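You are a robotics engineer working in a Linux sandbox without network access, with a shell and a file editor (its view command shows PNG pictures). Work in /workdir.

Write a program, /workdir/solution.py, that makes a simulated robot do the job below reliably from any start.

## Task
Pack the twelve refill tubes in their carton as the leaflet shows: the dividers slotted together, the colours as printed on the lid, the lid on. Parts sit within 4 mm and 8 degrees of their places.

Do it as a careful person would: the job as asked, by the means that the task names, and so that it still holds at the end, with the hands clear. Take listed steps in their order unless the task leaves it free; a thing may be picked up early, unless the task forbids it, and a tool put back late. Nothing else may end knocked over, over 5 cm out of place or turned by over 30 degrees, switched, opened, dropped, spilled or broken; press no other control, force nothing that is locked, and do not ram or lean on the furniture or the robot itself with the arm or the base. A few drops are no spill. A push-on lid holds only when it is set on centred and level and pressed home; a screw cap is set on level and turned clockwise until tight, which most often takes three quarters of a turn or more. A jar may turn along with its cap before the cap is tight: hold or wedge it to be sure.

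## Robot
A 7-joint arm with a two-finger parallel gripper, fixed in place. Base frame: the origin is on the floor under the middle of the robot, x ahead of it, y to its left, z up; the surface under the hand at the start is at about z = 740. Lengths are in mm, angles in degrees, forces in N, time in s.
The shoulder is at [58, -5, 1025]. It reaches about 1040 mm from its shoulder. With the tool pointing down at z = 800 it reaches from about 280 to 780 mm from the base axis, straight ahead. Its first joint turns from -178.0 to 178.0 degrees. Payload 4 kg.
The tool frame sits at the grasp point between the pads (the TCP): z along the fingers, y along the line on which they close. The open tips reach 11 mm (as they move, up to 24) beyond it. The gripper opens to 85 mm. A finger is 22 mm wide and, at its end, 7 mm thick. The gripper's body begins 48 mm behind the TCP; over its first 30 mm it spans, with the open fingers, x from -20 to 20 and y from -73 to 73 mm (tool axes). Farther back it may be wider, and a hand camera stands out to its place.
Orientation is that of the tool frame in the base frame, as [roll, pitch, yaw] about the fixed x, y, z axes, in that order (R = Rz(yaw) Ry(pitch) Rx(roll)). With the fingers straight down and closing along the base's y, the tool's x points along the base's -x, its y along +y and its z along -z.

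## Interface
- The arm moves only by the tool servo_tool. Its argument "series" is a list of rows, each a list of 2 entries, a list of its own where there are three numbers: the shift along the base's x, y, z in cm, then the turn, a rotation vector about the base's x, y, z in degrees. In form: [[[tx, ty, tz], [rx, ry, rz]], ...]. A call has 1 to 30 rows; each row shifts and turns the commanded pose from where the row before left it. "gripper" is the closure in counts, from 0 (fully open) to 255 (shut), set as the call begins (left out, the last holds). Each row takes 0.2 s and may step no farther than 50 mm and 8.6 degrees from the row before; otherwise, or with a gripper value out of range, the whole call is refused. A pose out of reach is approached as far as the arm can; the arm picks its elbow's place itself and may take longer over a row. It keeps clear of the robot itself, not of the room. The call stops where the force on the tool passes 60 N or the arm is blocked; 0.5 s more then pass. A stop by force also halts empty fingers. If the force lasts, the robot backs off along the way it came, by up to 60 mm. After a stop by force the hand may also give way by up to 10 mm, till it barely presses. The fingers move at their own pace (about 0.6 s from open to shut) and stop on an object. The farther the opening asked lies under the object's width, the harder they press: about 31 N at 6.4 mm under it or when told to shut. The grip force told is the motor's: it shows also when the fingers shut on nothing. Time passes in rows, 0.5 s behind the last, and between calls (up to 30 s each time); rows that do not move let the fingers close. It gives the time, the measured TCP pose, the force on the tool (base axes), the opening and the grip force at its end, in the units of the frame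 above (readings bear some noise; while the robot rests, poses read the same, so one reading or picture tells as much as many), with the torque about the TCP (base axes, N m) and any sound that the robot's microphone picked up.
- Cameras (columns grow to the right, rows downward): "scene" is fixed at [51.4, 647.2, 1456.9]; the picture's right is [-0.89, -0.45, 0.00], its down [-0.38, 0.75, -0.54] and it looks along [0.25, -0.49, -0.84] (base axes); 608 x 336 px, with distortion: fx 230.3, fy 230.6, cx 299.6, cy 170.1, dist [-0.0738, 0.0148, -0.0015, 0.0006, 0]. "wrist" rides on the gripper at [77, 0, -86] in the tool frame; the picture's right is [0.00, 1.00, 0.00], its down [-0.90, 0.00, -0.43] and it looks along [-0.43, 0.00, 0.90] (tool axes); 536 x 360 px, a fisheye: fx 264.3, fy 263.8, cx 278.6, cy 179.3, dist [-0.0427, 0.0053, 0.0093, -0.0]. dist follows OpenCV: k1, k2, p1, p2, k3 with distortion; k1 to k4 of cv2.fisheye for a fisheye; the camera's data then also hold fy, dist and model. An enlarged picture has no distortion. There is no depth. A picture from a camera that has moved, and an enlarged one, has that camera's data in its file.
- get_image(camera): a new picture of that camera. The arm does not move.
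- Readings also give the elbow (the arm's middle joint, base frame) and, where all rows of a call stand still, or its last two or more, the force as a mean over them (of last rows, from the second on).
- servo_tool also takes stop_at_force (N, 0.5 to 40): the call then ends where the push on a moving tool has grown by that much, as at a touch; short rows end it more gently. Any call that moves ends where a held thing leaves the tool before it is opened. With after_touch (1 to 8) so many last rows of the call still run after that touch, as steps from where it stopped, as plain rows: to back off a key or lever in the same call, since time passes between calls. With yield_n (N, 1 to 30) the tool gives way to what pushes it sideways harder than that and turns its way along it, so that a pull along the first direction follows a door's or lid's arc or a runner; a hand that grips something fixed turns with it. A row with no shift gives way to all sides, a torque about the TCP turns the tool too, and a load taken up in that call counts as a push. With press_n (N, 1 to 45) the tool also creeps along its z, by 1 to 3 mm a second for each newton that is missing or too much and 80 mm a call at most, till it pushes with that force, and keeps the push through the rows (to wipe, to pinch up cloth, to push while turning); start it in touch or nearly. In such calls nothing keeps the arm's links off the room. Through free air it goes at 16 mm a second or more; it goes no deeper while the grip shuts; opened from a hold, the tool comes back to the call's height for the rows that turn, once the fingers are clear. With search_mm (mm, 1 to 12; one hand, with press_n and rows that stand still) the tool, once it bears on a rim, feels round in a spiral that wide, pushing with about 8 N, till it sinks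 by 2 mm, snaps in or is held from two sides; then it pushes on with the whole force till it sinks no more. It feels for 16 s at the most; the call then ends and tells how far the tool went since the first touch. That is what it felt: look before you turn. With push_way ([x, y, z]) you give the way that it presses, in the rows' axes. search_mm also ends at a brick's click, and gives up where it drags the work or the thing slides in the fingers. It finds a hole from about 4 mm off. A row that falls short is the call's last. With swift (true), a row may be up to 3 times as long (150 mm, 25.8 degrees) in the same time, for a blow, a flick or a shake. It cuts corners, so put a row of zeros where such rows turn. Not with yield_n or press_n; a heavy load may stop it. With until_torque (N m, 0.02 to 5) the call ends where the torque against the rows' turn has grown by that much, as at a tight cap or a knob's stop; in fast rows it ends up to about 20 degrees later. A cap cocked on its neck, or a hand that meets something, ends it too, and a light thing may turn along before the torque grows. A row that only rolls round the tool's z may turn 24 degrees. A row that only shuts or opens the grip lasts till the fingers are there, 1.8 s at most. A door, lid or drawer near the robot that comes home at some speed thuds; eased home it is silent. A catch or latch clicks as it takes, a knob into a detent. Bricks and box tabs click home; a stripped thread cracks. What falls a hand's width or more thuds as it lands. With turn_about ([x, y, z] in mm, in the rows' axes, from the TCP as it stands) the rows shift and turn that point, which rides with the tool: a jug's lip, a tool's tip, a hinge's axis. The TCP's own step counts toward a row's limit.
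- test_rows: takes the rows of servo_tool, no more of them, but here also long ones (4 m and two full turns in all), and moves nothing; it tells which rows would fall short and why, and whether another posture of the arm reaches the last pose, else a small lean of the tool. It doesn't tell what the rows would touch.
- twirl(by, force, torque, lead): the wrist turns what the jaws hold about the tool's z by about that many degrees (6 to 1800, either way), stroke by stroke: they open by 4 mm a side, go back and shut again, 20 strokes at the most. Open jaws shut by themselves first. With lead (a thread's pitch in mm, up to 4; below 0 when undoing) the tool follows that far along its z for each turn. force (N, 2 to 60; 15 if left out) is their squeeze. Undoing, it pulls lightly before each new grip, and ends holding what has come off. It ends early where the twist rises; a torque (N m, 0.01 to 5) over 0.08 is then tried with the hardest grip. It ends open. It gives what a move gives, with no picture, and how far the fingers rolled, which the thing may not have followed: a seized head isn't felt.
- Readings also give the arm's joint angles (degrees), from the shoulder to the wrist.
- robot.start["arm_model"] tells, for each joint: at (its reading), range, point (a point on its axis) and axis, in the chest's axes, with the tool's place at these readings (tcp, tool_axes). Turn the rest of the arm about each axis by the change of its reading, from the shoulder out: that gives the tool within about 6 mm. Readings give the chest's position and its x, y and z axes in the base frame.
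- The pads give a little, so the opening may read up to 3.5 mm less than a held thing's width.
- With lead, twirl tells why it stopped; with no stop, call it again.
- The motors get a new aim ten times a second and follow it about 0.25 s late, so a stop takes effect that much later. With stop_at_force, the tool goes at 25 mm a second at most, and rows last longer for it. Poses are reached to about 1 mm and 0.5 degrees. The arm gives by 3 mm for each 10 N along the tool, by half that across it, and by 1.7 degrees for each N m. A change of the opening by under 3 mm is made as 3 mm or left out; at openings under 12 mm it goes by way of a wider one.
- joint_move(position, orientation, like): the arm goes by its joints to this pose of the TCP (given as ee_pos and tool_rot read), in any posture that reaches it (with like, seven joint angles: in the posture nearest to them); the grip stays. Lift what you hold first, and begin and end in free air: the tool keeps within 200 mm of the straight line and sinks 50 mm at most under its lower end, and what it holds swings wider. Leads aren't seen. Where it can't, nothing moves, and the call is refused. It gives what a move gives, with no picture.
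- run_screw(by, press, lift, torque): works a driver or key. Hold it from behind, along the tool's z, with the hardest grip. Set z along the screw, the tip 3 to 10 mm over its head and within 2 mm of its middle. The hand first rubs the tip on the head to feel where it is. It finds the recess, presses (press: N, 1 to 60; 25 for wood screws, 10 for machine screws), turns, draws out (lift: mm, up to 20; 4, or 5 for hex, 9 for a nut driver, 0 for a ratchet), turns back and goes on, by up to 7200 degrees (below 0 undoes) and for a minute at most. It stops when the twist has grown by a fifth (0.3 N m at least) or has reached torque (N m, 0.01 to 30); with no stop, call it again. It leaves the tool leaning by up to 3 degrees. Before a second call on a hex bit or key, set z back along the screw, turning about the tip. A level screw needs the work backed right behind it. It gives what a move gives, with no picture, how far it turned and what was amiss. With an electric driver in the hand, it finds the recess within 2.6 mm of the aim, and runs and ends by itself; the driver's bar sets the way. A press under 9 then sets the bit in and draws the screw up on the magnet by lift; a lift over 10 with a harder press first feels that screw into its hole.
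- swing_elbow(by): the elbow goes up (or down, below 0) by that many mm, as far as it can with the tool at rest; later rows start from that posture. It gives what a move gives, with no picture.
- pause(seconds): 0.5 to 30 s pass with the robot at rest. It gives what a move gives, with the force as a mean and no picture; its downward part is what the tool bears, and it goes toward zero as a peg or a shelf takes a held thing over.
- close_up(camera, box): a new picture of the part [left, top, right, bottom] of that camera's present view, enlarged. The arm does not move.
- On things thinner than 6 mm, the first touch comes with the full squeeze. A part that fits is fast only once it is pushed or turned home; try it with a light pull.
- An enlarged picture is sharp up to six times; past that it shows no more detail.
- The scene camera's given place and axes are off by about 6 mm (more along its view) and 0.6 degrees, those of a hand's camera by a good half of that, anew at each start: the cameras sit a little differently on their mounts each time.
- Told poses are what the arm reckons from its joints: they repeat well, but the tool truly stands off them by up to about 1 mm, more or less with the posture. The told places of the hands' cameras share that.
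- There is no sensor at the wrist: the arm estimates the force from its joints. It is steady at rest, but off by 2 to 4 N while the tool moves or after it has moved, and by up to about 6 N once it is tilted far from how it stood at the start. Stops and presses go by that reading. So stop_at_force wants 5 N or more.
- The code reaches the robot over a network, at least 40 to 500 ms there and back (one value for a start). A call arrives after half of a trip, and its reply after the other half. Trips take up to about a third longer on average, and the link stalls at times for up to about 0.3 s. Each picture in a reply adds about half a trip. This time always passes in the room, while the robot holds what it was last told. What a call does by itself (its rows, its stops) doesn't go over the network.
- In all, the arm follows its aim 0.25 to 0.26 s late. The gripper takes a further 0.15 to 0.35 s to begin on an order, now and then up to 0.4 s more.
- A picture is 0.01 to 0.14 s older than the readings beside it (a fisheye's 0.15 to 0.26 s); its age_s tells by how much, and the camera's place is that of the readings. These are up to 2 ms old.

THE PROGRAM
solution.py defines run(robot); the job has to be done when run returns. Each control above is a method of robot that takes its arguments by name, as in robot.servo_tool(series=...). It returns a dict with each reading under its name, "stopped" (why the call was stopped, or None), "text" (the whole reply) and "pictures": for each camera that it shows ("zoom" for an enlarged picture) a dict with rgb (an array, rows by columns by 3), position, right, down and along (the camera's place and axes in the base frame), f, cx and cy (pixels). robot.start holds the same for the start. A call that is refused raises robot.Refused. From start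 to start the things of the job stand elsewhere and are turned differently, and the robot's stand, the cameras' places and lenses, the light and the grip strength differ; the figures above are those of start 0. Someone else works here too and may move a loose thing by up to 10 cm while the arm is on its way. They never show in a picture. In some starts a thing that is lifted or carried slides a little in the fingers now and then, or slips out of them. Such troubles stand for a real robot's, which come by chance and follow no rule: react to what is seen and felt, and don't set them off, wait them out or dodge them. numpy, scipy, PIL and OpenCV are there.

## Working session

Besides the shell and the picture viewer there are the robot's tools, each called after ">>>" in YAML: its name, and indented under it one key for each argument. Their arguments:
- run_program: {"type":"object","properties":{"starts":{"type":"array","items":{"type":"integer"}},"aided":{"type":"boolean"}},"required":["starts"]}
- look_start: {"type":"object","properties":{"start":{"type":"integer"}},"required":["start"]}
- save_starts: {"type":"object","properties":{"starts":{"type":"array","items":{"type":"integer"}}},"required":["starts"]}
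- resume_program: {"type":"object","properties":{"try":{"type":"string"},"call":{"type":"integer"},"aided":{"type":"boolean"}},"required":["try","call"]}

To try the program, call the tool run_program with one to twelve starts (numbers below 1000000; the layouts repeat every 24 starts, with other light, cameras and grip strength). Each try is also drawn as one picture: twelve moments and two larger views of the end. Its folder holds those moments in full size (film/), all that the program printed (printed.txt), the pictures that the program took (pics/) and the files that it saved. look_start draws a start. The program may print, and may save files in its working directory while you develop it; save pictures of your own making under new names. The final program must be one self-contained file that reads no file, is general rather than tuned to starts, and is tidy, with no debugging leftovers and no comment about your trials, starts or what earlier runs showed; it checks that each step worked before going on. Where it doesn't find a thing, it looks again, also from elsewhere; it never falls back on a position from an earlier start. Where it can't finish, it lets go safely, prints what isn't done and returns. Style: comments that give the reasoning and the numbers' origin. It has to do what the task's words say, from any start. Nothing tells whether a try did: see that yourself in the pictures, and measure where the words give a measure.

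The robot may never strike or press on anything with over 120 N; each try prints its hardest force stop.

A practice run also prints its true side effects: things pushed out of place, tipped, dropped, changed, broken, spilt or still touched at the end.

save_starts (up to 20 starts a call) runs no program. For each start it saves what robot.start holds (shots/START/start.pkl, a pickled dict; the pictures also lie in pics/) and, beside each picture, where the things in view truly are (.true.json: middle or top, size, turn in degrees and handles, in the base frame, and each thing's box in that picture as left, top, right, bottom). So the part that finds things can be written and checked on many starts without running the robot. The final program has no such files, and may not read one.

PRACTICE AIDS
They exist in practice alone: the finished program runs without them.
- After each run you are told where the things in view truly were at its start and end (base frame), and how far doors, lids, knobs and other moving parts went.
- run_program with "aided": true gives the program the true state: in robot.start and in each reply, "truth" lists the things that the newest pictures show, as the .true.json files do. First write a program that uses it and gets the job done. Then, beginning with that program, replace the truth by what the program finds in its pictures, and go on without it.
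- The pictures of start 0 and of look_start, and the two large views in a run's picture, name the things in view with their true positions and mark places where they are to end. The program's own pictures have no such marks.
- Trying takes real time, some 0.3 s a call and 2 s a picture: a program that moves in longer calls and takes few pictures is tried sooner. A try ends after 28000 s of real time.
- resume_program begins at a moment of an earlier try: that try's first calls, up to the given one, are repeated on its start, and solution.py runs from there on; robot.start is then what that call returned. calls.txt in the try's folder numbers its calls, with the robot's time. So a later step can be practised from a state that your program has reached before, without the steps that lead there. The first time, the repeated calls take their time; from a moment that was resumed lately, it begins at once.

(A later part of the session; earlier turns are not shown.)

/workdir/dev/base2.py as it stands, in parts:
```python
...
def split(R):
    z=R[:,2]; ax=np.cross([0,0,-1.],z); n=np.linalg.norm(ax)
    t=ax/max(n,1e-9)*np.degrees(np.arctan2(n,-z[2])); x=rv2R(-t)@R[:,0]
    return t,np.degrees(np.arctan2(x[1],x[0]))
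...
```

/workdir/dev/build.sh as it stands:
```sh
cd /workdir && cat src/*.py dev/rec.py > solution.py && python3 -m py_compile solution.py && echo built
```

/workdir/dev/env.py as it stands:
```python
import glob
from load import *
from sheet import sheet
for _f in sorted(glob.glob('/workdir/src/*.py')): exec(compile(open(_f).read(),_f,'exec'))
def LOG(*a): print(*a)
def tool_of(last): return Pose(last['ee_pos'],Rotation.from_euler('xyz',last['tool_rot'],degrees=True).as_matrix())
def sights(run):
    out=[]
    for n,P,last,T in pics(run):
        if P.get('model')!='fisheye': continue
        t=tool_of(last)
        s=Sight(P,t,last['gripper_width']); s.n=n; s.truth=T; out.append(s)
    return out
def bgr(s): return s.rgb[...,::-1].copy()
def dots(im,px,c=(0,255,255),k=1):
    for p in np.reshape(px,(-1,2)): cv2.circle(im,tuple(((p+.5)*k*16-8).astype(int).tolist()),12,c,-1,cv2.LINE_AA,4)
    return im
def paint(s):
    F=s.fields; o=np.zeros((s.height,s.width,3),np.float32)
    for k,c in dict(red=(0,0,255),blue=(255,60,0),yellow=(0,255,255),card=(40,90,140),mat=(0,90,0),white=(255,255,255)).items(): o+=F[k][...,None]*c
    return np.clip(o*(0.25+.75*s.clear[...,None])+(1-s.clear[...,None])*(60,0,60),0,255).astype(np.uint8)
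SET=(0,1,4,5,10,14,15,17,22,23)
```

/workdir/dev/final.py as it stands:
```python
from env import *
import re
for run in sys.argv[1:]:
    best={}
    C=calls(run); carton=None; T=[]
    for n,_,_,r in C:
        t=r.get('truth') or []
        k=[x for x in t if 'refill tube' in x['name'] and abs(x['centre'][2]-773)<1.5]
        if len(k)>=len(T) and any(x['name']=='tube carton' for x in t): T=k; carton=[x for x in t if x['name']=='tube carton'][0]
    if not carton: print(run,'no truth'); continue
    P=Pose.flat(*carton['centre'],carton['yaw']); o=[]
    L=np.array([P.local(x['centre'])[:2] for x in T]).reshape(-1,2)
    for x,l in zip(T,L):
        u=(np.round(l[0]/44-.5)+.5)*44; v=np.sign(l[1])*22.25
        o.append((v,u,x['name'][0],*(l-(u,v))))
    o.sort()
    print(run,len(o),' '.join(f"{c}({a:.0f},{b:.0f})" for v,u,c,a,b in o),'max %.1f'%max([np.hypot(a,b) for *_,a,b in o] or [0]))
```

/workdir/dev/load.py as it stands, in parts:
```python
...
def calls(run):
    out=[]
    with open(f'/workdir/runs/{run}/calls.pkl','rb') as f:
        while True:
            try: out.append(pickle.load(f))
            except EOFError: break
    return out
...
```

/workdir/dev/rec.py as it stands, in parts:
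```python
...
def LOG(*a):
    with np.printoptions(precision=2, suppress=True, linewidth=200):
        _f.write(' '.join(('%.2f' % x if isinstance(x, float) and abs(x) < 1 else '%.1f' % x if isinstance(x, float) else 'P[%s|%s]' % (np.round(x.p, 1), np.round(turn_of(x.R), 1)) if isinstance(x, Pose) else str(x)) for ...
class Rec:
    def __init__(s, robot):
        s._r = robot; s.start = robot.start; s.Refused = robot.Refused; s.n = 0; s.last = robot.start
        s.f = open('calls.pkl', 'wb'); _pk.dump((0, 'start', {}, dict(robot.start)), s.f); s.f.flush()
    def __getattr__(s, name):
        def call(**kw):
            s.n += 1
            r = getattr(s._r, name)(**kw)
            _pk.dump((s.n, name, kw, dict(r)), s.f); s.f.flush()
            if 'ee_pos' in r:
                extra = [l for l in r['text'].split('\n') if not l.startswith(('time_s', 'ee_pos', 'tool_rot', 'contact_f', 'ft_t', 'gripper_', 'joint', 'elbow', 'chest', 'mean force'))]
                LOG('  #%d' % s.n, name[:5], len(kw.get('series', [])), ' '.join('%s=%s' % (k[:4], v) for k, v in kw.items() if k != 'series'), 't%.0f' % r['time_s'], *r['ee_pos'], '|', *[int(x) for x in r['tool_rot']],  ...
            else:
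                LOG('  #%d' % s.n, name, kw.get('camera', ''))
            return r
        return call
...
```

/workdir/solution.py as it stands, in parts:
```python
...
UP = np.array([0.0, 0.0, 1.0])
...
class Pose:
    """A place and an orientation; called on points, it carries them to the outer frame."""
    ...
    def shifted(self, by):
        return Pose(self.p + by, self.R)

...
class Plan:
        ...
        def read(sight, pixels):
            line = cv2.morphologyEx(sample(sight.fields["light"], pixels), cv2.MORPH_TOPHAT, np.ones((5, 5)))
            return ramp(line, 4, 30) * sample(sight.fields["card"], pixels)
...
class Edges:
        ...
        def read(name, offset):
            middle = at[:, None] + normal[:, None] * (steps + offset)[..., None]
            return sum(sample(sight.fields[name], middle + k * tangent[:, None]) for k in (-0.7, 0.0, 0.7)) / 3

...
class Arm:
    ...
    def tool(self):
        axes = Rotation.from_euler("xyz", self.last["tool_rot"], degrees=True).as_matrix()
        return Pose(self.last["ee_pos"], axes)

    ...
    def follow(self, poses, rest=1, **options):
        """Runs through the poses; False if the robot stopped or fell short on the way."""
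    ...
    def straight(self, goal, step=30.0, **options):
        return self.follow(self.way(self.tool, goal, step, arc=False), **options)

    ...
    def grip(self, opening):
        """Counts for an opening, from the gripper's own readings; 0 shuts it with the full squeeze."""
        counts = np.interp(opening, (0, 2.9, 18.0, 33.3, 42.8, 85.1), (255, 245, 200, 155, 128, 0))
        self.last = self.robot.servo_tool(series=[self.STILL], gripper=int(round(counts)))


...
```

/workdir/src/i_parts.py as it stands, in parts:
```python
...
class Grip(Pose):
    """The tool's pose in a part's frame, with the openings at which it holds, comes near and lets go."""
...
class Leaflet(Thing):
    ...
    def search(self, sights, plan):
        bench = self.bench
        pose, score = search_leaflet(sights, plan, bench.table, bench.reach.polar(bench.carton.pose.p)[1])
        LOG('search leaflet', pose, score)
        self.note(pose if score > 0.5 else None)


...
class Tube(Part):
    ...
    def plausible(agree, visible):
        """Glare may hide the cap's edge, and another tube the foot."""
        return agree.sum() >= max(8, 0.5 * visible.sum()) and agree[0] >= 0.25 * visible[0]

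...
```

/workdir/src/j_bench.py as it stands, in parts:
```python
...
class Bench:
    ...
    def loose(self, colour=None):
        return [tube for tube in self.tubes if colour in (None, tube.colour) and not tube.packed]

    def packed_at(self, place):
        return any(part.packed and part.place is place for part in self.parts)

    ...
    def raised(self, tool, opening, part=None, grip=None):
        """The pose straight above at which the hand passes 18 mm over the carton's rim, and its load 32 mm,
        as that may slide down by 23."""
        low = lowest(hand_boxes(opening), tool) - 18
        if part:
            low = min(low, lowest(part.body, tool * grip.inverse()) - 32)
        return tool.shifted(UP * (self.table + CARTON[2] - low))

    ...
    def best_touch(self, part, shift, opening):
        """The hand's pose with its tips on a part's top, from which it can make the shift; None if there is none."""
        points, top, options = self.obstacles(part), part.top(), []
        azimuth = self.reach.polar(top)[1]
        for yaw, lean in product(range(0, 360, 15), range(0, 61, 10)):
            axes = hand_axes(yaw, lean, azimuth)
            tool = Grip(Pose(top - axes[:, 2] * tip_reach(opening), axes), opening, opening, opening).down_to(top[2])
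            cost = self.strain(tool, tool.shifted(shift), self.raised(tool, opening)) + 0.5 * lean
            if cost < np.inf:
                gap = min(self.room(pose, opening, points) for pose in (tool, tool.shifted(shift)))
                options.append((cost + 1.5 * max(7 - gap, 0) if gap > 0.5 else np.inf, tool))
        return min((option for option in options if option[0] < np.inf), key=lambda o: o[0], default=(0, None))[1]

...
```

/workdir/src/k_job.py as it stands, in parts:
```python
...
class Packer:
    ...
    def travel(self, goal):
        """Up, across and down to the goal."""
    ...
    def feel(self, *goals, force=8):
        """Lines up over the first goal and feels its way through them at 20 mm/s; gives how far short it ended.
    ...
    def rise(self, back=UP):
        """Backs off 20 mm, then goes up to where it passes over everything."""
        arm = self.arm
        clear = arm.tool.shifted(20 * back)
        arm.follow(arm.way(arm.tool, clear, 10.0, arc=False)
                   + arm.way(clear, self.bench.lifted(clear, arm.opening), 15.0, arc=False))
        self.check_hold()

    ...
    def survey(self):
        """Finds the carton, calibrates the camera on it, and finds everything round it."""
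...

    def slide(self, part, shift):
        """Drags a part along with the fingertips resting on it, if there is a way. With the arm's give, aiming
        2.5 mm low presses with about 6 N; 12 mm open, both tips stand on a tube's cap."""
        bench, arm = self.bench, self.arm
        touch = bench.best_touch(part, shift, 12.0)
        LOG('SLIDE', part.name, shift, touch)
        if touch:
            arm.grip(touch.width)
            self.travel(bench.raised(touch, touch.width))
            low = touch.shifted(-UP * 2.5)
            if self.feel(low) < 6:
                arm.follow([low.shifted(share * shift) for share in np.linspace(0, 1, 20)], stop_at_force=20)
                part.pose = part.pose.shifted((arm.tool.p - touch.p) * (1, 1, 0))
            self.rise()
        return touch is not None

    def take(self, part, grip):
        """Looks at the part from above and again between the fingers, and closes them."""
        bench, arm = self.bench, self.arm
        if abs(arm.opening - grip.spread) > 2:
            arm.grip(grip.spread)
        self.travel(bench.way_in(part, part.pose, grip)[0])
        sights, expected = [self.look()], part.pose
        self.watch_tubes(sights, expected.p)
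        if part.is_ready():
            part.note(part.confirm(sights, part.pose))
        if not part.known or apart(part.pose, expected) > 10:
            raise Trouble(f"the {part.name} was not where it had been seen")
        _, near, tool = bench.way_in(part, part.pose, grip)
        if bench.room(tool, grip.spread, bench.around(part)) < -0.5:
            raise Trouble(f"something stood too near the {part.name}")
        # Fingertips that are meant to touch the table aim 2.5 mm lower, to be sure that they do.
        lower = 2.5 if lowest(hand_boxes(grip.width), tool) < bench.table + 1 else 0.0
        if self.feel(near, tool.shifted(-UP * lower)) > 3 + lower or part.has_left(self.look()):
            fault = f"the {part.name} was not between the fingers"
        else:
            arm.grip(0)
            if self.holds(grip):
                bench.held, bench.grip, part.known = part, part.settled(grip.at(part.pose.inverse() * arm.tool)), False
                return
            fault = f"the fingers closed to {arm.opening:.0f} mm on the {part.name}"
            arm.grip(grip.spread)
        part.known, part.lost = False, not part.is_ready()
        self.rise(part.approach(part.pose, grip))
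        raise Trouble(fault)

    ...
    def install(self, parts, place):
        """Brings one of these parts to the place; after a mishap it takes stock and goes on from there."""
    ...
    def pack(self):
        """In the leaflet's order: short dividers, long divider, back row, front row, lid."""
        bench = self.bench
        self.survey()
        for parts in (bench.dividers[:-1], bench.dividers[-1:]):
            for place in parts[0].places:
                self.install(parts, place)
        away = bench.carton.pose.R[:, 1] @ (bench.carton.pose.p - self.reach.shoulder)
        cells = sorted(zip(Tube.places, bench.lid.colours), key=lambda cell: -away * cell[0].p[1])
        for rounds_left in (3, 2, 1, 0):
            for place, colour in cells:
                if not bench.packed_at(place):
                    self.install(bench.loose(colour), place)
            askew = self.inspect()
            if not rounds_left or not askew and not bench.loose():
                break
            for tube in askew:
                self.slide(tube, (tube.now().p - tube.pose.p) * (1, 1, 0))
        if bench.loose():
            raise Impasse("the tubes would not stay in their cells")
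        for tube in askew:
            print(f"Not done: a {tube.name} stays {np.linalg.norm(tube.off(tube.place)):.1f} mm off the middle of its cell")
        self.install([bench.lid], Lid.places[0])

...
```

```bash
cd /workdir; python3 - <<'E'
def sub(f,a,b):
    s=open(f).read(); assert s.count(a)==1,(f,a,s.count(a)); open(f,'w').write(s.replace(a,b))
P,B,J='src/i_parts.py','src/j_bench.py','src/k_job.py'
sub(B,"self.raised(tool, opening)) + 0.5 * lean","self.raised(tool, opening)) + 2 * lean")
s=open(J).read()
a=s.index('    def slide(self, part, shift):'); b=s.index('    def take(self, part, grip):')
s=s[:a]+'''    def slide(self, part, shift):
        """Drags a part along with the fingertips resting on it; False if the hand has no way there.
        12 mm open, both tips stand on a tube's cap and keep it from tipping."""
        bench, arm = self.bench, self.arm
        touch = bench.best_touch(part, shift, 12.0)
        LOG('SLIDE', part.name, shift, touch)
        if not touch:
            return False
        arm.grip(touch.width)
        self.travel(bench.raised(touch, touch.width))
        if self.feel(touch.shifted(UP)) < 4:
            arm.follow([arm.tool] * 4, press_n=7, push_way=[0, 0, -1])
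            start = arm.tool.p
            # Against the friction the arm stays up to 2 mm behind, which the next stroke makes up for.
            for _ in range(4):
                rest = (start + shift - arm.tool.p) * (1, 1, 0)
                if np.linalg.norm(rest) < 0.7 or np.linalg.norm(arm.last["contact_force"]) > 20:
                    break
                arm.straight(arm.tool.shifted(rest), step=4.0, press_n=7, push_way=[0, 0, -1])
            part.pose = part.pose.shifted((arm.tool.p - start) * (1, 1, 0))
        self.rise()
        return True

'''+s[b:]
open(J,'w').write(s)
sub(J,'''        self.survey()
        for parts in (bench.dividers[:-1], bench.dividers[-1:]):
            for place in parts[0].places:
                self.install(parts, place)
''','''        self.survey()
        for parts in (bench.dividers[:-1], bench.dividers[-1:]):
            for place in parts[0].places:
                self.install(parts, place)
''')
sub(J,'''                if not bench.packed_at(place):
                    self.install(bench.loose(colour), place)
''','''                self.install(bench.loose(colour), place)
''')
sub(J,'''        bench = self.bench
        parts = [part for part in parts if not part.packed]
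        for _ in range(12):''','''        bench = self.bench
        if bench.packed_at(place):
            return
        parts = [part for part in parts if not part.packed]
        for _ in range(12):''')
sub(P,'''        return agree.sum() >= max(8, 0.5 * visible.sum()) and agree[0] >= 0.25 * visible[0]''',
'''        if agree[1:].sum() >= max(20, 0.85 * visible[1:].sum()):
            return True
        return agree.sum() >= max(8, 0.5 * visible.sum()) and agree[0] >= 0.25 * visible[0]''')
sub('dev/rec.py','''            _pk.dump((s.n, name, kw, dict(r)), s.f); s.f.flush()
''','''            _pk.dump((s.n, name, kw, dict(r, state=_state())), s.f); s.f.flush()
''')
sub('dev/rec.py','''class Rec:''','''_P = []
_init = Packer.__init__
def _new(s, robot): _init(s, robot); _P.append(s)
Packer.__init__ = _new
def _things(b): return b.parts + [b.carton, b.leaflet, *b.racks]
def _pp(p): return p and (p.p.tolist(), p.R.tolist())
def _state():
    if not _P: return None
    k = _P[0]; b = k.bench
    return dict(things=[(_pp(t.pose), bool(t.known), bool(t.packed), bool(t.lost), t.places.index(t.place) if getattr(t, 'place', None) else None) for t in _things(b)],
                colours=b.lid.colours, home=_pp(b.lid.home), table=float(b.table), bare=b.bare.tolist(), mount=k.mount.tolist(), mat=k.mat is not None and k.mat.tolist(),
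                held=b.held and b.parts.index(b.held), grip=b.grip and (_pp(b.grip), b.grip.width, b.grip.spread, b.grip.release))
def _restore(k, S):
    b = k.bench; P = lambda p: p and Pose(*p)
    for t, (pose, t.known, t.packed, t.lost, place) in zip(_things(b), S['things']):
        t.pose = P(pose)
        if place is not None: t.place = t.places[place]
    b.lid.colours, b.lid.home, b.table, b.bare = S['colours'], P(S['home']), S['table'], np.array(S['bare'])
    k.mount, k.mat = np.array(S['mount']), np.array(S['mat'])
    if S['held'] is not None: b.held, b.grip = b.parts[S['held']], Grip(P(S['grip'][0]), *S['grip'][1:])
    LOG('mount', k.mount, b.carton.pose)
class Rec:''')
E
cat > dev/resume.py <<'E'
# resume.py RUN CALL [hook.py]: builds a solution.py that goes on from that call with the program's state of then
from load import *
import sys,os
run,n=sys.argv[1],int(sys.argv[2]); C=calls(run); os.system('sh /workdir/dev/build.sh')
S=[r for m,_,_,r in C if m==n][0]['state']; st=C[0][3]
if 'arm_model' not in st: st=calls(open(f'/workdir/runs/{run}/solution.py').read().split('#ORIGIN ')[1].split()[0])[0][3]; 
last=[r for m,_,_,r in C if m<=n and 'ee_pos' in r][-1]
keep={k:st[k] for k in ('arm_model','chest position','chest axes')}
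keep.update({k:last[k] for k in ('ee_pos','tool_rot','gripper_width','joint angles','elbow','contact_force')})
hook=open(sys.argv[3]).read() if len(sys.argv)>3 else ''
open('/workdir/solution.py','a').write(f'''
#ORIGIN {run}
_S={S!r}
_rec=Rec.__init__
def _r(s,robot): _rec(s,robot); s.start=dict({keep!r},**robot.start)
Rec.__init__=_r
def HOOK(k): pass
{hook}
def _survey(k): _restore(k,_S); HOOK(k)
Packer.survey=_survey
''')
E
cat dev/load.py; sh dev/build.sh; cd dev; python3 show2.py 023_start17:254,258,256
```

```text
import pickle,numpy as np,cv2,sys,os
np.set_printoptions(precision=2,suppress=True,linewidth=200)
def calls(run):
    out=[]
    with open(f'/workdir/runs/{run}/calls.pkl','rb') as f:
        while True:
            try: out.append(pickle.load(f))
            except EOFError: break
    return out
def pics(run):
    """(call number, picture, last reading, truth)"""
    out=[];last=None
    for n,name,kw,r in calls(run):
        if 'ee_pos' in r: last=r
        if n>0:
            for c,P in (r.get('pictures') or {}).items(): out.append((n,P,last,r.get('truth')))
    return out
built
```

View /workdir/tmp/a.png

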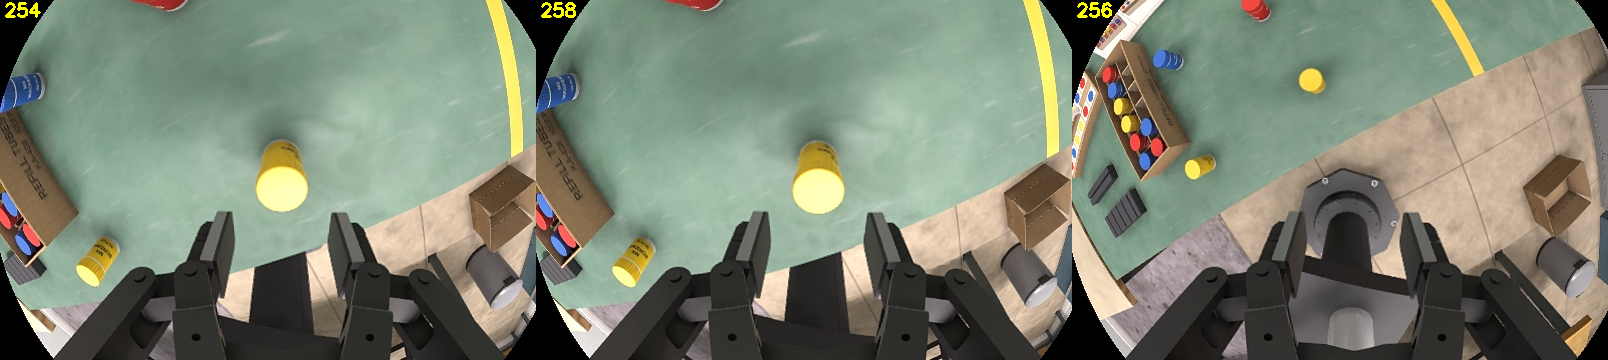

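>>> run_program:
  starts: [2,3,10,14,15,19,20,23]
  aided: true

```text
start 2: the program ran to its end; ended at 703 s after 339 calls; force stops 0; side effects: none; picture: runs/024_start2/film.png
truly, at the start (base frame, mm): tube carton middle [337.0, 457.0, 775.0], turned -153.0 degrees; short divider middle [38.0, 594.0, 770.0], turned 62.0 degrees; short divider middle [66.0, 579.0, 770.0], turned 62.0 degrees; short divider middle [94.0, 564.0, 770.0], turned 62.0 degrees; short divider middle [123.0, 549.0, 770.0], turned 62.0 degrees; short divider middle [151.0, 534.0, 770.0], turned 62.0 degrees; long divider middle [167.0, 666.0, 770.0], turned -61.0 degrees; red refill tube middle [540.0, 82.0, 770.0], turned -49.0 degrees; blue refill tube middle [642.0, 224.0, 770.0], turned 83.0 degrees; yellow refill tube middle [601.0, 10.0, 770.0], turned 14.0 degrees; yellow refill tube middle [616.0, 300.0, 770.0], turned -100.0 degrees; red refill tube middle [559.0, 151.0, 770.0], turned 19.0 degrees; blue refill tube middle [652.0, 374.0, 770.0], turned -129.0 degrees; blue refill tube middle [434.0, 294.0, 770.0], turned -87.0 degrees; red refill tube middle [373.0, 254.0, 770.0], turned -25.0 degrees; yellow refill tube middle [714.0, 303.0, 770.0], turned -60.0 degrees
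truly, at the end (base frame, mm): tube carton middle [339.0, 458.0, 775.0], turned -152.0 degrees; tube carton lid middle [339.0, 457.0, 812.0], turned 28.0 degrees; short divider holder middle [95.0, 564.0, 752.0], turned 62.0 degrees; long divider holder middle [167.0, 666.0, 752.0], turned -61.0 degrees; leaflet middle [675.0, 616.0, 873.0], turned -53.0 degrees
Packed.

start 3: the program ran to its end; ended at 851 s after 423 calls; force stops 0; side effects: none; picture: runs/024_start3/film.png
truly, at the start (base frame, mm): tube carton middle [251.0, 402.0, 775.0], turned 63.0 degrees; short divider middle [-56.0, 603.0, 770.0], turned 55.0 degrees; short divider middle [-30.0, 585.0, 770.0], turned 55.0 degrees; short divider middle [-3.0, 566.0, 770.0], turned 55.0 degrees; short divider middle [23.0, 548.0, 770.0], turned 55.0 degrees; short divider middle [49.0, 529.0, 770.0], turned 55.0 degrees; long divider middle [91.0, 643.0, 770.0], turned -44.0 degrees; red refill tube middle [448.0, 69.0, 770.0], turned -106.0 degrees; blue refill tube middle [523.0, 47.0, 770.0], turned 132.0 degrees; yellow refill tube middle [787.0, 273.0, 770.0], turned 77.0 degrees; yellow refill tube middle [478.0, 263.0, 770.0], turned 136.0 degrees; red refill tube middle [541.0, 235.0, 770.0], turned 176.0 degrees; blue refill tube middle [600.0, 188.0, 770.0], turned 103.0 degrees; blue refill tube middle [519.0, 415.0, 770.0], turned -3.0 degrees; red refill tube middle [527.0, -24.0, 770.0], turned 157.0 degrees; yellow refill tube middle [524.0, 306.0, 770.0], turned -54.0 degrees
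truly, at the end (base frame, mm): tube carton middle [249.0, 407.0, 775.0], turned 62.0 degrees; tube carton lid middle [248.0, 406.0, 812.0], turned -119.0 degrees; long divider holder middle [91.0, 643.0, 752.0], turned -44.0 degrees; short divider holder middle [-5.0, 567.0, 752.0], turned 54.0 degrees; leaflet middle [582.0, 608.0, 873.0], turned -49.0 degrees
Again: the blue tube slipped out of the fingers
Packed.

start 10: the program ran to its end; ended at 616 s after 358 calls; force stops 0; side effects: none; picture: runs/024_start10/film.png
truly, at the start (base frame, mm): tube carton middle [413.0, 473.0, 775.0], turned -105.0 degrees; short divider middle [33.0, 642.0, 770.0], turned 42.0 degrees; short divider middle [54.0, 618.0, 770.0], turned 42.0 degrees; short divider middle [76.0, 594.0, 770.0], turned 42.0 degrees; short divider middle [97.0, 571.0, 770.0], turned 42.0 degrees; short divider middle [119.0, 547.0, 770.0], turned 42.0 degrees; long divider middle [166.0, 666.0, 770.0], turned -43.0 degrees; red refill tube middle [299.0, 320.0, 770.0], turned 80.0 degrees; blue refill tube middle [709.0, 213.0, 770.0], turned 106.0 degrees; yellow refill tube middle [543.0, 216.0, 770.0], turned 20.0 degrees; yellow refill tube middle [615.0, 397.0, 770.0], turned 38.0 degrees; red refill tube middle [795.0, 380.0, 770.0], turned 4.0 degrees; blue refill tube middle [557.0, 371.0, 770.0], turned 109.0 degrees; blue refill tube middle [743.0, 72.0, 770.0], turned 174.0 degrees; red refill tube middle [603.0, 170.0, 770.0], turned -21.0 degrees; yellow refill tube middle [729.0, 291.0, 770.0], turned 77.0 degrees
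truly, at the end (base frame, mm): tube carton middle [413.0, 472.0, 775.0], turned -106.0 degrees; tube carton lid middle [412.0, 473.0, 812.0], turned 74.0 degrees; leaflet middle [684.0, 625.0, 873.0], turned -46.0 degrees; long divider holder middle [166.0, 666.0, 752.0], turned -43.0 degrees; short divider holder middle [75.0, 595.0, 752.0], turned 42.0 degrees
Packed.

start 14: the program ran to its end; ended at 756 s after 380 calls; force stops 0; side effects: none; picture: runs/024_start14/film.png
truly, at the start (base frame, mm): tube carton middle [722.0, 186.0, 775.0], turned -91.0 degrees; short divider middle [487.0, 587.0, 770.0], turned 3.0 degrees; short divider middle [489.0, 555.0, 770.0], turned 3.0 degrees; short divider middle [491.0, 523.0, 770.0], turned 3.0 degrees; short divider middle [492.0, 491.0, 770.0], turned 3.0 degrees; short divider middle [494.0, 459.0, 770.0], turned 3.0 degrees; long divider middle [586.0, 448.0, 770.0], turned -90.0 degrees; red refill tube middle [578.0, -54.0, 770.0], turned 88.0 degrees; blue refill tube middle [706.0, -193.0, 770.0], turned 60.0 degrees; yellow refill tube middle [591.0, 117.0, 770.0], turned 24.0 degrees; yellow refill tube middle [669.0, 12.0, 770.0], turned -81.0 degrees; red refill tube middle [444.0, 45.0, 770.0], turned 86.0 degrees; blue refill tube middle [570.0, -315.0, 770.0], turned 133.0 degrees; blue refill tube middle [502.0, -131.0, 770.0], turned 98.0 degrees; red refill tube middle [590.0, 23.0, 770.0], turned -179.0 degrees; yellow refill tube middle [632.0, -241.0, 770.0], turned -31.0 degrees
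truly, at the end (base frame, mm): tube carton middle [724.0, 184.0, 775.0], turned -92.0 degrees; tube carton lid middle [725.0, 183.0, 812.0], turned 88.0 degrees; leaflet middle [948.0, 154.0, 873.0], turned -87.0 degrees; long divider holder middle [586.0, 448.0, 752.0], turned -90.0 degrees
Not done: a blue tube stays 5.2 mm off the middle of its cell
Packed.

start 15: the program ran to its end; ended at 640 s after 344 calls; force stops 0; side effects: none; picture: runs/024_start15/film.png
truly, at the start (base frame, mm): tube carton middle [335.0, 505.0, 775.0], turned -42.0 degrees; short divider middle [17.0, 572.0, 770.0], turned 54.0 degrees; short divider middle [43.0, 553.0, 770.0], turned 54.0 degrees; short divider middle [69.0, 534.0, 770.0], turned 54.0 degrees; short divider middle [95.0, 516.0, 770.0], turned 54.0 degrees; short divider middle [121.0, 497.0, 770.0], turned 54.0 degrees; long divider middle [53.0, 698.0, 770.0], turned -51.0 degrees; red refill tube middle [516.0, 379.0, 770.0], turned -107.0 degrees; blue refill tube middle [506.0, 189.0, 770.0], turned -67.0 degrees; yellow refill tube middle [653.0, 143.0, 770.0], turned 50.0 degrees; yellow refill tube middle [488.0, 323.0, 770.0], turned 125.0 degrees; red refill tube middle [265.0, 417.0, 770.0], turned -11.0 degrees; blue refill tube middle [243.0, 303.0, 770.0], turned 138.0 degrees; blue refill tube middle [496.0, 485.0, 770.0], turned -11.0 degrees; red refill tube middle [640.0, 309.0, 770.0], turned 20.0 degrees; yellow refill tube middle [383.0, 306.0, 770.0], turned -160.0 degrees
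truly, at the end (base frame, mm): tube carton lid middle [334.0, 507.0, 812.0], turned -42.0 degrees; leaflet middle [544.0, 703.0, 873.0], turned -51.0 degrees; short divider holder middle [70.0, 534.0, 752.0], turned 54.0 degrees; long divider holder middle [53.0, 698.0, 752.0], turned -51.0 degrees
Again: the yellow tube was not where it had been seen
Packed.

start 19: the program ran to its end; ended at 606 s after 336 calls; force stops 0; side effects: none; picture: runs/024_start19/film.png
truly, at the start (base frame, mm): tube carton middle [354.0, 400.0, 775.0], turned -43.0 degrees; short divider middle [6.0, 496.0, 770.0], turned 68.0 degrees; short divider middle [36.0, 484.0, 770.0], turned 68.0 degrees; short divider middle [65.0, 472.0, 770.0], turned 68.0 degrees; short divider middle [95.0, 460.0, 770.0], turned 68.0 degrees; short divider middle [125.0, 448.0, 770.0], turned 68.0 degrees; long divider middle [88.0, 616.0, 770.0], turned -45.0 degrees; red refill tube middle [313.0, 281.0, 770.0], turned -36.0 degrees; blue refill tube middle [518.0, 265.0, 770.0], turned 82.0 degrees; yellow refill tube middle [544.0, 197.0, 770.0], turned 156.0 degrees; yellow refill tube middle [496.0, 86.0, 770.0], turned -178.0 degrees; red refill tube middle [322.0, 137.0, 770.0], turned -159.0 degrees; blue refill tube middle [246.0, 353.0, 770.0], turned 79.0 degrees; blue refill tube middle [434.0, 183.0, 770.0], turned -150.0 degrees; red refill tube middle [426.0, 73.0, 770.0], turned -32.0 degrees; yellow refill tube middle [737.0, 173.0, 770.0], turned -40.0 degrees
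truly, at the end (base frame, mm): tube carton middle [355.0, 400.0, 775.0], turned -43.0 degrees; tube carton lid middle [355.0, 400.0, 812.0], turned 137.0 degrees; leaflet middle [529.0, 578.0, 873.0], turned -43.0 degrees; short divider holder middle [66.0, 471.0, 752.0], turned 68.0 degrees; long divider holder middle [88.0, 617.0, 752.0], turned -45.0 degrees
Packed.

start 20: the program ran to its end; ended at 22 s after 11 calls; force stops 0; side effects: none; picture: runs/024_start20/film.png
truly, at the start (base frame, mm): tube carton middle [240.0, 388.0, 775.0], turned -126.0 degrees; short divider middle [40.0, 524.0, 770.0], turned 40.0 degrees; short divider middle [60.0, 500.0, 770.0], turned 40.0 degrees; short divider middle [81.0, 475.0, 770.0], turned 40.0 degrees; short divider middle [102.0, 451.0, 770.0], turned 40.0 degrees; short divider middle [122.0, 426.0, 770.0], turned 40.0 degrees; long divider middle [111.0, 594.0, 770.0], turned -50.0 degrees; red refill tube middle [376.0, 219.0, 770.0], turned 116.0 degrees; blue refill tube middle [452.0, 72.0, 770.0], turned 170.0 degrees; yellow refill tube middle [546.0, 261.0, 770.0], turned 90.0 degrees; yellow refill tube middle [429.0, 257.0, 770.0], turned -148.0 degrees; red refill tube middle [520.0, 343.0, 770.0], turned 32.0 degrees; blue refill tube middle [456.0, 474.0, 770.0], turned -164.0 degrees; blue refill tube middle [432.0, 143.0, 770.0], turned -85.0 degrees; red refill tube middle [575.0, 149.0, 770.0], turned -17.0 degrees; yellow refill tube middle [311.0, 297.0, 770.0], turned 82.0 degrees
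truly, at the end (base frame, mm): tube carton middle [240.0, 388.0, 775.0], turned -126.0 degrees; short divider middle [40.0, 524.0, 770.0], turned 40.0 degrees; short divider middle [60.0, 500.0, 770.0], turned 40.0 degrees; short divider middle [81.0, 475.0, 770.0], turned 40.0 degrees; short divider middle [102.0, 451.0, 770.0], turned 40.0 degrees; short divider middle [122.0, 426.0, 770.0], turned 40.0 degrees; long divider middle [111.0, 594.0, 770.0], turned -50.0 degrees; red refill tube middle [376.0, 219.0, 770.0], turned 116.0 degrees; blue refill tube middle [452.0, 72.0, 770.0], turned 170.0 degrees; yellow refill tube middle [546.0, 261.0, 770.0], turned 90.0 degrees; yellow refill tube middle [429.0, 257.0, 770.0], turned -148.0 degrees; red refill tube middle [520.0, 343.0, 770.0], turned 32.0 degrees; blue refill tube middle [456.0, 474.0, 770.0], turned -164.0 degrees; blue refill tube middle [432.0, 143.0, 770.0], turned -85.0 degrees; red refill tube middle [575.0, 149.0, 770.0], turned -17.0 degrees; yellow refill tube middle [311.0, 297.0, 770.0], turned 82.0 degrees
Stopped: the arm did not get through: out of reach
Not packed: short divider, short divider, short divider, short divider, short divider, long divider, red tube, red tube, red tube, red tube, blue tube, blue tube, blue tube, blue tube, yellow tube, yellow tube, yellow tube, yellow tube, lid

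start 23: the program ran to its end; ended at 665 s after 372 calls; force stops 0; side effects: none; picture: runs/024_start23/film.png
truly, at the start (base frame, mm): tube carton middle [460.0, -511.0, 775.0], turned 177.0 degrees; short divider middle [764.0, -343.0, 770.0], turned -99.0 degrees; short divider middle [732.0, -338.0, 770.0], turned -99.0 degrees; short divider middle [701.0, -333.0, 770.0], turned -99.0 degrees; short divider middle [669.0, -329.0, 770.0], turned -99.0 degrees; short divider middle [637.0, -324.0, 770.0], turned -99.0 degrees; long divider middle [759.0, -443.0, 770.0], turned 177.0 degrees; red refill tube middle [35.0, -308.0, 770.0], turned 4.0 degrees; blue refill tube middle [43.0, -496.0, 770.0], turned 25.0 degrees; yellow refill tube middle [384.0, -403.0, 770.0], turned 143.0 degrees; yellow refill tube middle [173.0, -564.0, 770.0], turned 4.0 degrees; red refill tube middle [175.0, -492.0, 770.0], turned -179.0 degrees; blue refill tube middle [215.0, -376.0, 770.0], turned -77.0 degrees; blue refill tube middle [280.0, -454.0, 770.0], turned -63.0 degrees; red refill tube middle [115.0, -410.0, 770.0], turned 66.0 degrees; yellow refill tube middle [554.0, -294.0, 770.0], turned -33.0 degrees
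truly, at the end (base frame, mm): tube carton middle [461.0, -512.0, 775.0], turned 176.0 degrees; short divider middle [549.0, -519.0, 763.0], turned -94.0 degrees; short divider middle [505.0, -515.0, 763.0], turned -94.0 degrees; short divider middle [461.0, -512.0, 763.0], turned -94.0 degrees; short divider middle [417.0, -509.0, 763.0], turned -94.0 degrees; short divider middle [373.0, -505.0, 763.0], turned -94.0 degrees; long divider middle [461.0, -512.0, 763.0], turned 176.0 degrees; red refill tube middle [350.0, -526.0, 773.0], turned 85.0 degrees; blue refill tube middle [43.0, -496.0, 770.0], turned 25.0 degrees; yellow refill tube middle [441.0, -489.0, 773.0], turned 104.0 degrees; yellow refill tube middle [437.0, -532.0, 773.0], turned 27.0 degrees; red refill tube middle [298.0, -506.0, 773.0], turned -179.0 degrees; blue refill tube middle [569.0, -543.0, 773.0], turned -76.0 degrees; blue refill tube middle [529.0, -494.0, 773.0], turned 41.0 degrees; red refill tube middle [572.0, -498.0, 773.0], turned 95.0 degrees; yellow refill tube middle [485.0, -492.0, 773.0], turned -89.0 degrees
Again: the short divider slipped out of the fingers
Again: the short divider slipped out of the fingers
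Again: the red tube slipped out of the fingers
Again: the red tube was not where it had been seen
Again: the red tube was not where it had been seen
Again: the red tube was not where it had been seen
Again: the red tube was not where it had been seen
Again: the red tube was not where it had been seen
Again: the red tube was not where it had been seen
Again: the red tube was not where it had been seen
Again: the red tube was not where it had been seen
Again: the red tube was not where it had been seen
Again: the red tube was not where it had been seen
Again: the red tube was not where it had been seen
Stopped: a red tube would not go in
Not packed: red tube, blue tube, lid
```

```bash
cd /workdir; cat runs/024_start20/log.txt | cut -c1-250 | head -20; for r in 2 3 10 14 15 19 23; do echo == $r; grep -E '^(SLIDE|inspect|SET DOWN|real|way fault)' runs/024_start$r/log.txt | cut -c1-180 | head -12; done; cd dev; python3 final.py 024_start{2,3,10,14,15,19}
```

```text
  #1 servo 24  t6 405.2 256.5 1060.2 | -180 -20 36 F 0 0 0 w 85.1 g0 q 54 2 18 104 -1 52 2 
  #2 get_image wrist
search carton P[[242.2 392.4 740. ]|[ 0.  0. 55.]] 0.22
  fit carton [-0.48  1.34  0.  ] [0.   0.   0.02] [23 29  0 24] [27 29  6 24] True
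  #3 servo 8  t10 202.7 308.7 1059.4 | 179 -8 65 F 0 0 0 w 85.1 g0 q 66 -1 1 105 0 67 0 
  #4 get_image wrist
  #5 servo 8  t14 -29.7 328.3 1060.3 | -179 -7 105 F 0 0 0 w 85.1 g0 q 116 -1 10 105 0 67 0 
  #6 get_image wrist
  #7 servo 8  t17 -32.6 367.7 1060.6 | 179 -13 104 F -1 0 -1 w 85.1 g0 q 161 -1 58 105 0 61 0 out of reach, approached as far as the arm can: row 2 (row 2: the arm would meet the robot's body; short by 11
  #8 servo 7  t18 -32.8 371.1 1060.7 | 179 -13 104 F -1 0 0 w 85.1 g0 q 161 0 58 106 0 60 0 out of reach, approached as far as the arm can: row 1 (row 1: the arm would meet the robot's body; short by 13
  #9 servo 7  t19 -33.3 370.1 1060.6 | 179 -13 104 F -1 0 0 w 85.1 g0 q 161 0 58 105 0 61 0 out of reach, approached as far as the arm can: row 1 (row 1: the arm would meet the robot's body; short by 16
PRINT Stopped: the arm did not get through: out of reach
  #10 servo 4  t20 -32.9 370.6 1081.0 | 179 -13 104 F 0 0 0 w 85.1 g0 q 161 -1 56 102 1 64 0 
  #11 servo 3  t21 -33.4 370.3 1107.1 | 179 -13 104 F 0 0 -1 w 85.1 g0 q 161 -2 55 98 3 69 -2 out of reach, approached as far as the arm can: row 2 (row 2: the arm would meet the robot's body; short by 14
PRINT Not packed: short divider, short divider, short divider, short divider, short divider, long divider, red tube, red tube, red tube, red tube, blue tube, blue tube, blue tube, blue tube, yellow tube, yellow tube, yellow tube, yellow tube, lid
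real 12.6 cpu 2.1
== 2
inspect [[0.4, 0.1], [0.2, 0.5], [2.1, 1.1], [0.2, 1.5], [1.2, 0.7], [0.3, 0.1], [1.4, 0.1], [0.5, 0.4], [0.5, 0.7], [0.5, 1.0], [0.7, 0.0], [0.2, 0.8]]
real 525.0 cpu 42.1
== 3
way fault [2.0, 4.0, 4.0, 4.0, 4.0]
SET DOWN blue tube P[[503.2 379.4 755.3]|[-125.     4.8  125. ]] 0.00
SET DOWN blue tube P[[503.2 379.4 769.3]|[  0.   0. -60.]] 0.00
inspect [[0.9, 0.1], [0.4, 0.3], [0.4, 0.3], [0.8, 0.1], [0.3, 1.0], [0.0, 0.3], [1.3, 0.9], [1.2, 3.3], [0.2, 0.6], [1.3, 0.4], [0.1, 1.0], [0.5, 0.1]]
SLIDE blue tube [-2.31  2.64  0.  ] P[[178.8 317.3 826.8]|[155.9  90.    0. ]]
inspect [[0.9, 0.4], [0.5, 0.5], [0.4, 0.4], [0.8, 0.2], [0.1, 1.0], [0.0, 0.3], [1.3, 0.8], [1.1, 0.8], [0.2, 0.5], [1.4, 0.5], [0.1, 1.2], [0.5, 0.1]]
real 656.2 cpu 80.0
== 10
inspect [[2.0, 0.2], [1.8, 4.7], [0.0, 0.3], [0.4, 0.3], [1.0, 0.1], [0.1, 0.6], [0.4, 0.3], [1.4, 0.5], [0.1, 0.3], [0.8, 1.8], [0.6, 1.2], [1.2, 0.8]]
SLIDE red tube [-4.02  3.02  0.  ] P[[407.4 355.9 827.8]|[142.8 109.6   0. ]]
inspect [[2.3, 0.1], [0.6, 0.1], [0.2, 0.5], [0.5, 0.5], [1.2, 0.1], [0.1, 0.8], [0.6, 0.3], [1.4, 0.5], [0.1, 0.4], [0.8, 1.9], [0.6, 1.1], [1.2, 0.8]]
real 515.3 cpu 45.2
== 14
inspect [[1.4, 1.7], [0.7, 1.0], [0.5, 1.2], [1.5, 0.4], [0.8, 0.4], [0.8, 0.9], [3.7, 0.8], [1.3, 1.0], [0.1, 1.6], [0.8, 1.0], [0.1, 0.7], [0.9, 1.7]]
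SLIDE blue tube [-0.96 -3.7   0.  ] P[[747.  294.2 831. ]|[124.2 124.2  14.3]]
inspect [[1.4, 1.6], [0.3, 0.9], [0.5, 1.2], [1.5, 0.5], [0.6, 0.6], [0.7, 0.9], [4.7, 1.5], [1.2, 1.0], [0.0, 1.6], [0.8, 1.0], [0.0, 0.8], [0.9, 1.8]]
SLIDE blue tube [-1.68 -4.63  0.  ] P[[748.  294.9 831. ]|[124.2 124.2  14.3]]
inspect [[1.2, 1.4], [0.6, 0.9], [0.8, 1.0], [1.6, 0.6], [0.7, 0.6], [0.5, 0.9], [4.9, 2.0], [1.2, 1.0], [0.1, 1.6], [1.0, 1.1], [0.1, 0.9], [0.7, 1.9]]
SLIDE blue tube [-2.21 -4.82  0.  ] P[[749.  295.3 831. ]|[124.2 124.2  14.3]]
inspect [[1.4, 1.5], [0.7, 1.0], [0.6, 1.0], [1.6, 0.5], [0.8, 0.6], [0.6, 0.9], [4.8, 2.0], [1.3, 1.0], [0.0, 1.7], [0.9, 1.1], [0.1, 0.7], [0.8, 1.8]]
real 570.3 cpu 44.3
== 15
way fault [2.0, 3.0, 3.0, 3.0, 3.0]
inspect [[0.2, 0.4], [1.1, 0.3], [0.8, 1.8], [0.2, 0.4], [1.9, 0.4], [1.0, 0.2], [1.0, 0.8], [0.8, 0.2], [0.1, 1.0], [0.0, 1.1], [1.1, 0.2], [0.3, 0.6]]
real 497.9 cpu 44.2
== 19
inspect [[1.1, 0.5], [0.3, 0.2], [0.7, 0.0], [0.7, 1.5], [1.1, 0.5], [0.0, 0.9], [1.3, 0.8], [1.3, 0.0], [0.3, 0.7], [0.1, 0.5], [0.3, 0.7], [0.6, 0.8]]
real 483.9 cpu 41.3
== 23
real 527.3 cpu 55.3
024_start2 9 r(-1,1) b(-1,-1) y(1,-1) b(-0,-1) r(1,-0) y(0,1) y(1,-0) b(1,-0) r(-0,-1) max 1.4
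024_start3 9 r(-1,1) b(-0,-0) y(1,-0) r(-1,0) b(1,0) r(-2,1) y(-0,-1) y(-1,-1) b(-0,-1) max 1.8
024_start10 9 r(-0,0) b(-0,0) y(-0,1) b(-1,1) r(0,-0) y(1,1) y(-0,1) b(1,1) r(-1,1) max 1.6
024_start14 9 r(-0,0) y(-0,0) y(1,1) r(1,-1) b(1,1) b(-5,2) y(-1,-0) b(1,0) r(0,1) max 5.2
024_start15 9 r(1,2) y(0,1) b(1,-1) b(-0,-0) r(-0,2) y(-0,1) y(0,1) b(0,-0) r(-1,-0) max 1.9
024_start19 9 r(-0,1) b(-1,1) y(1,1) y(-0,0) r(-1,1) b(1,1) y(0,1) b(-0,1) r(-1,2) max 1.8
```

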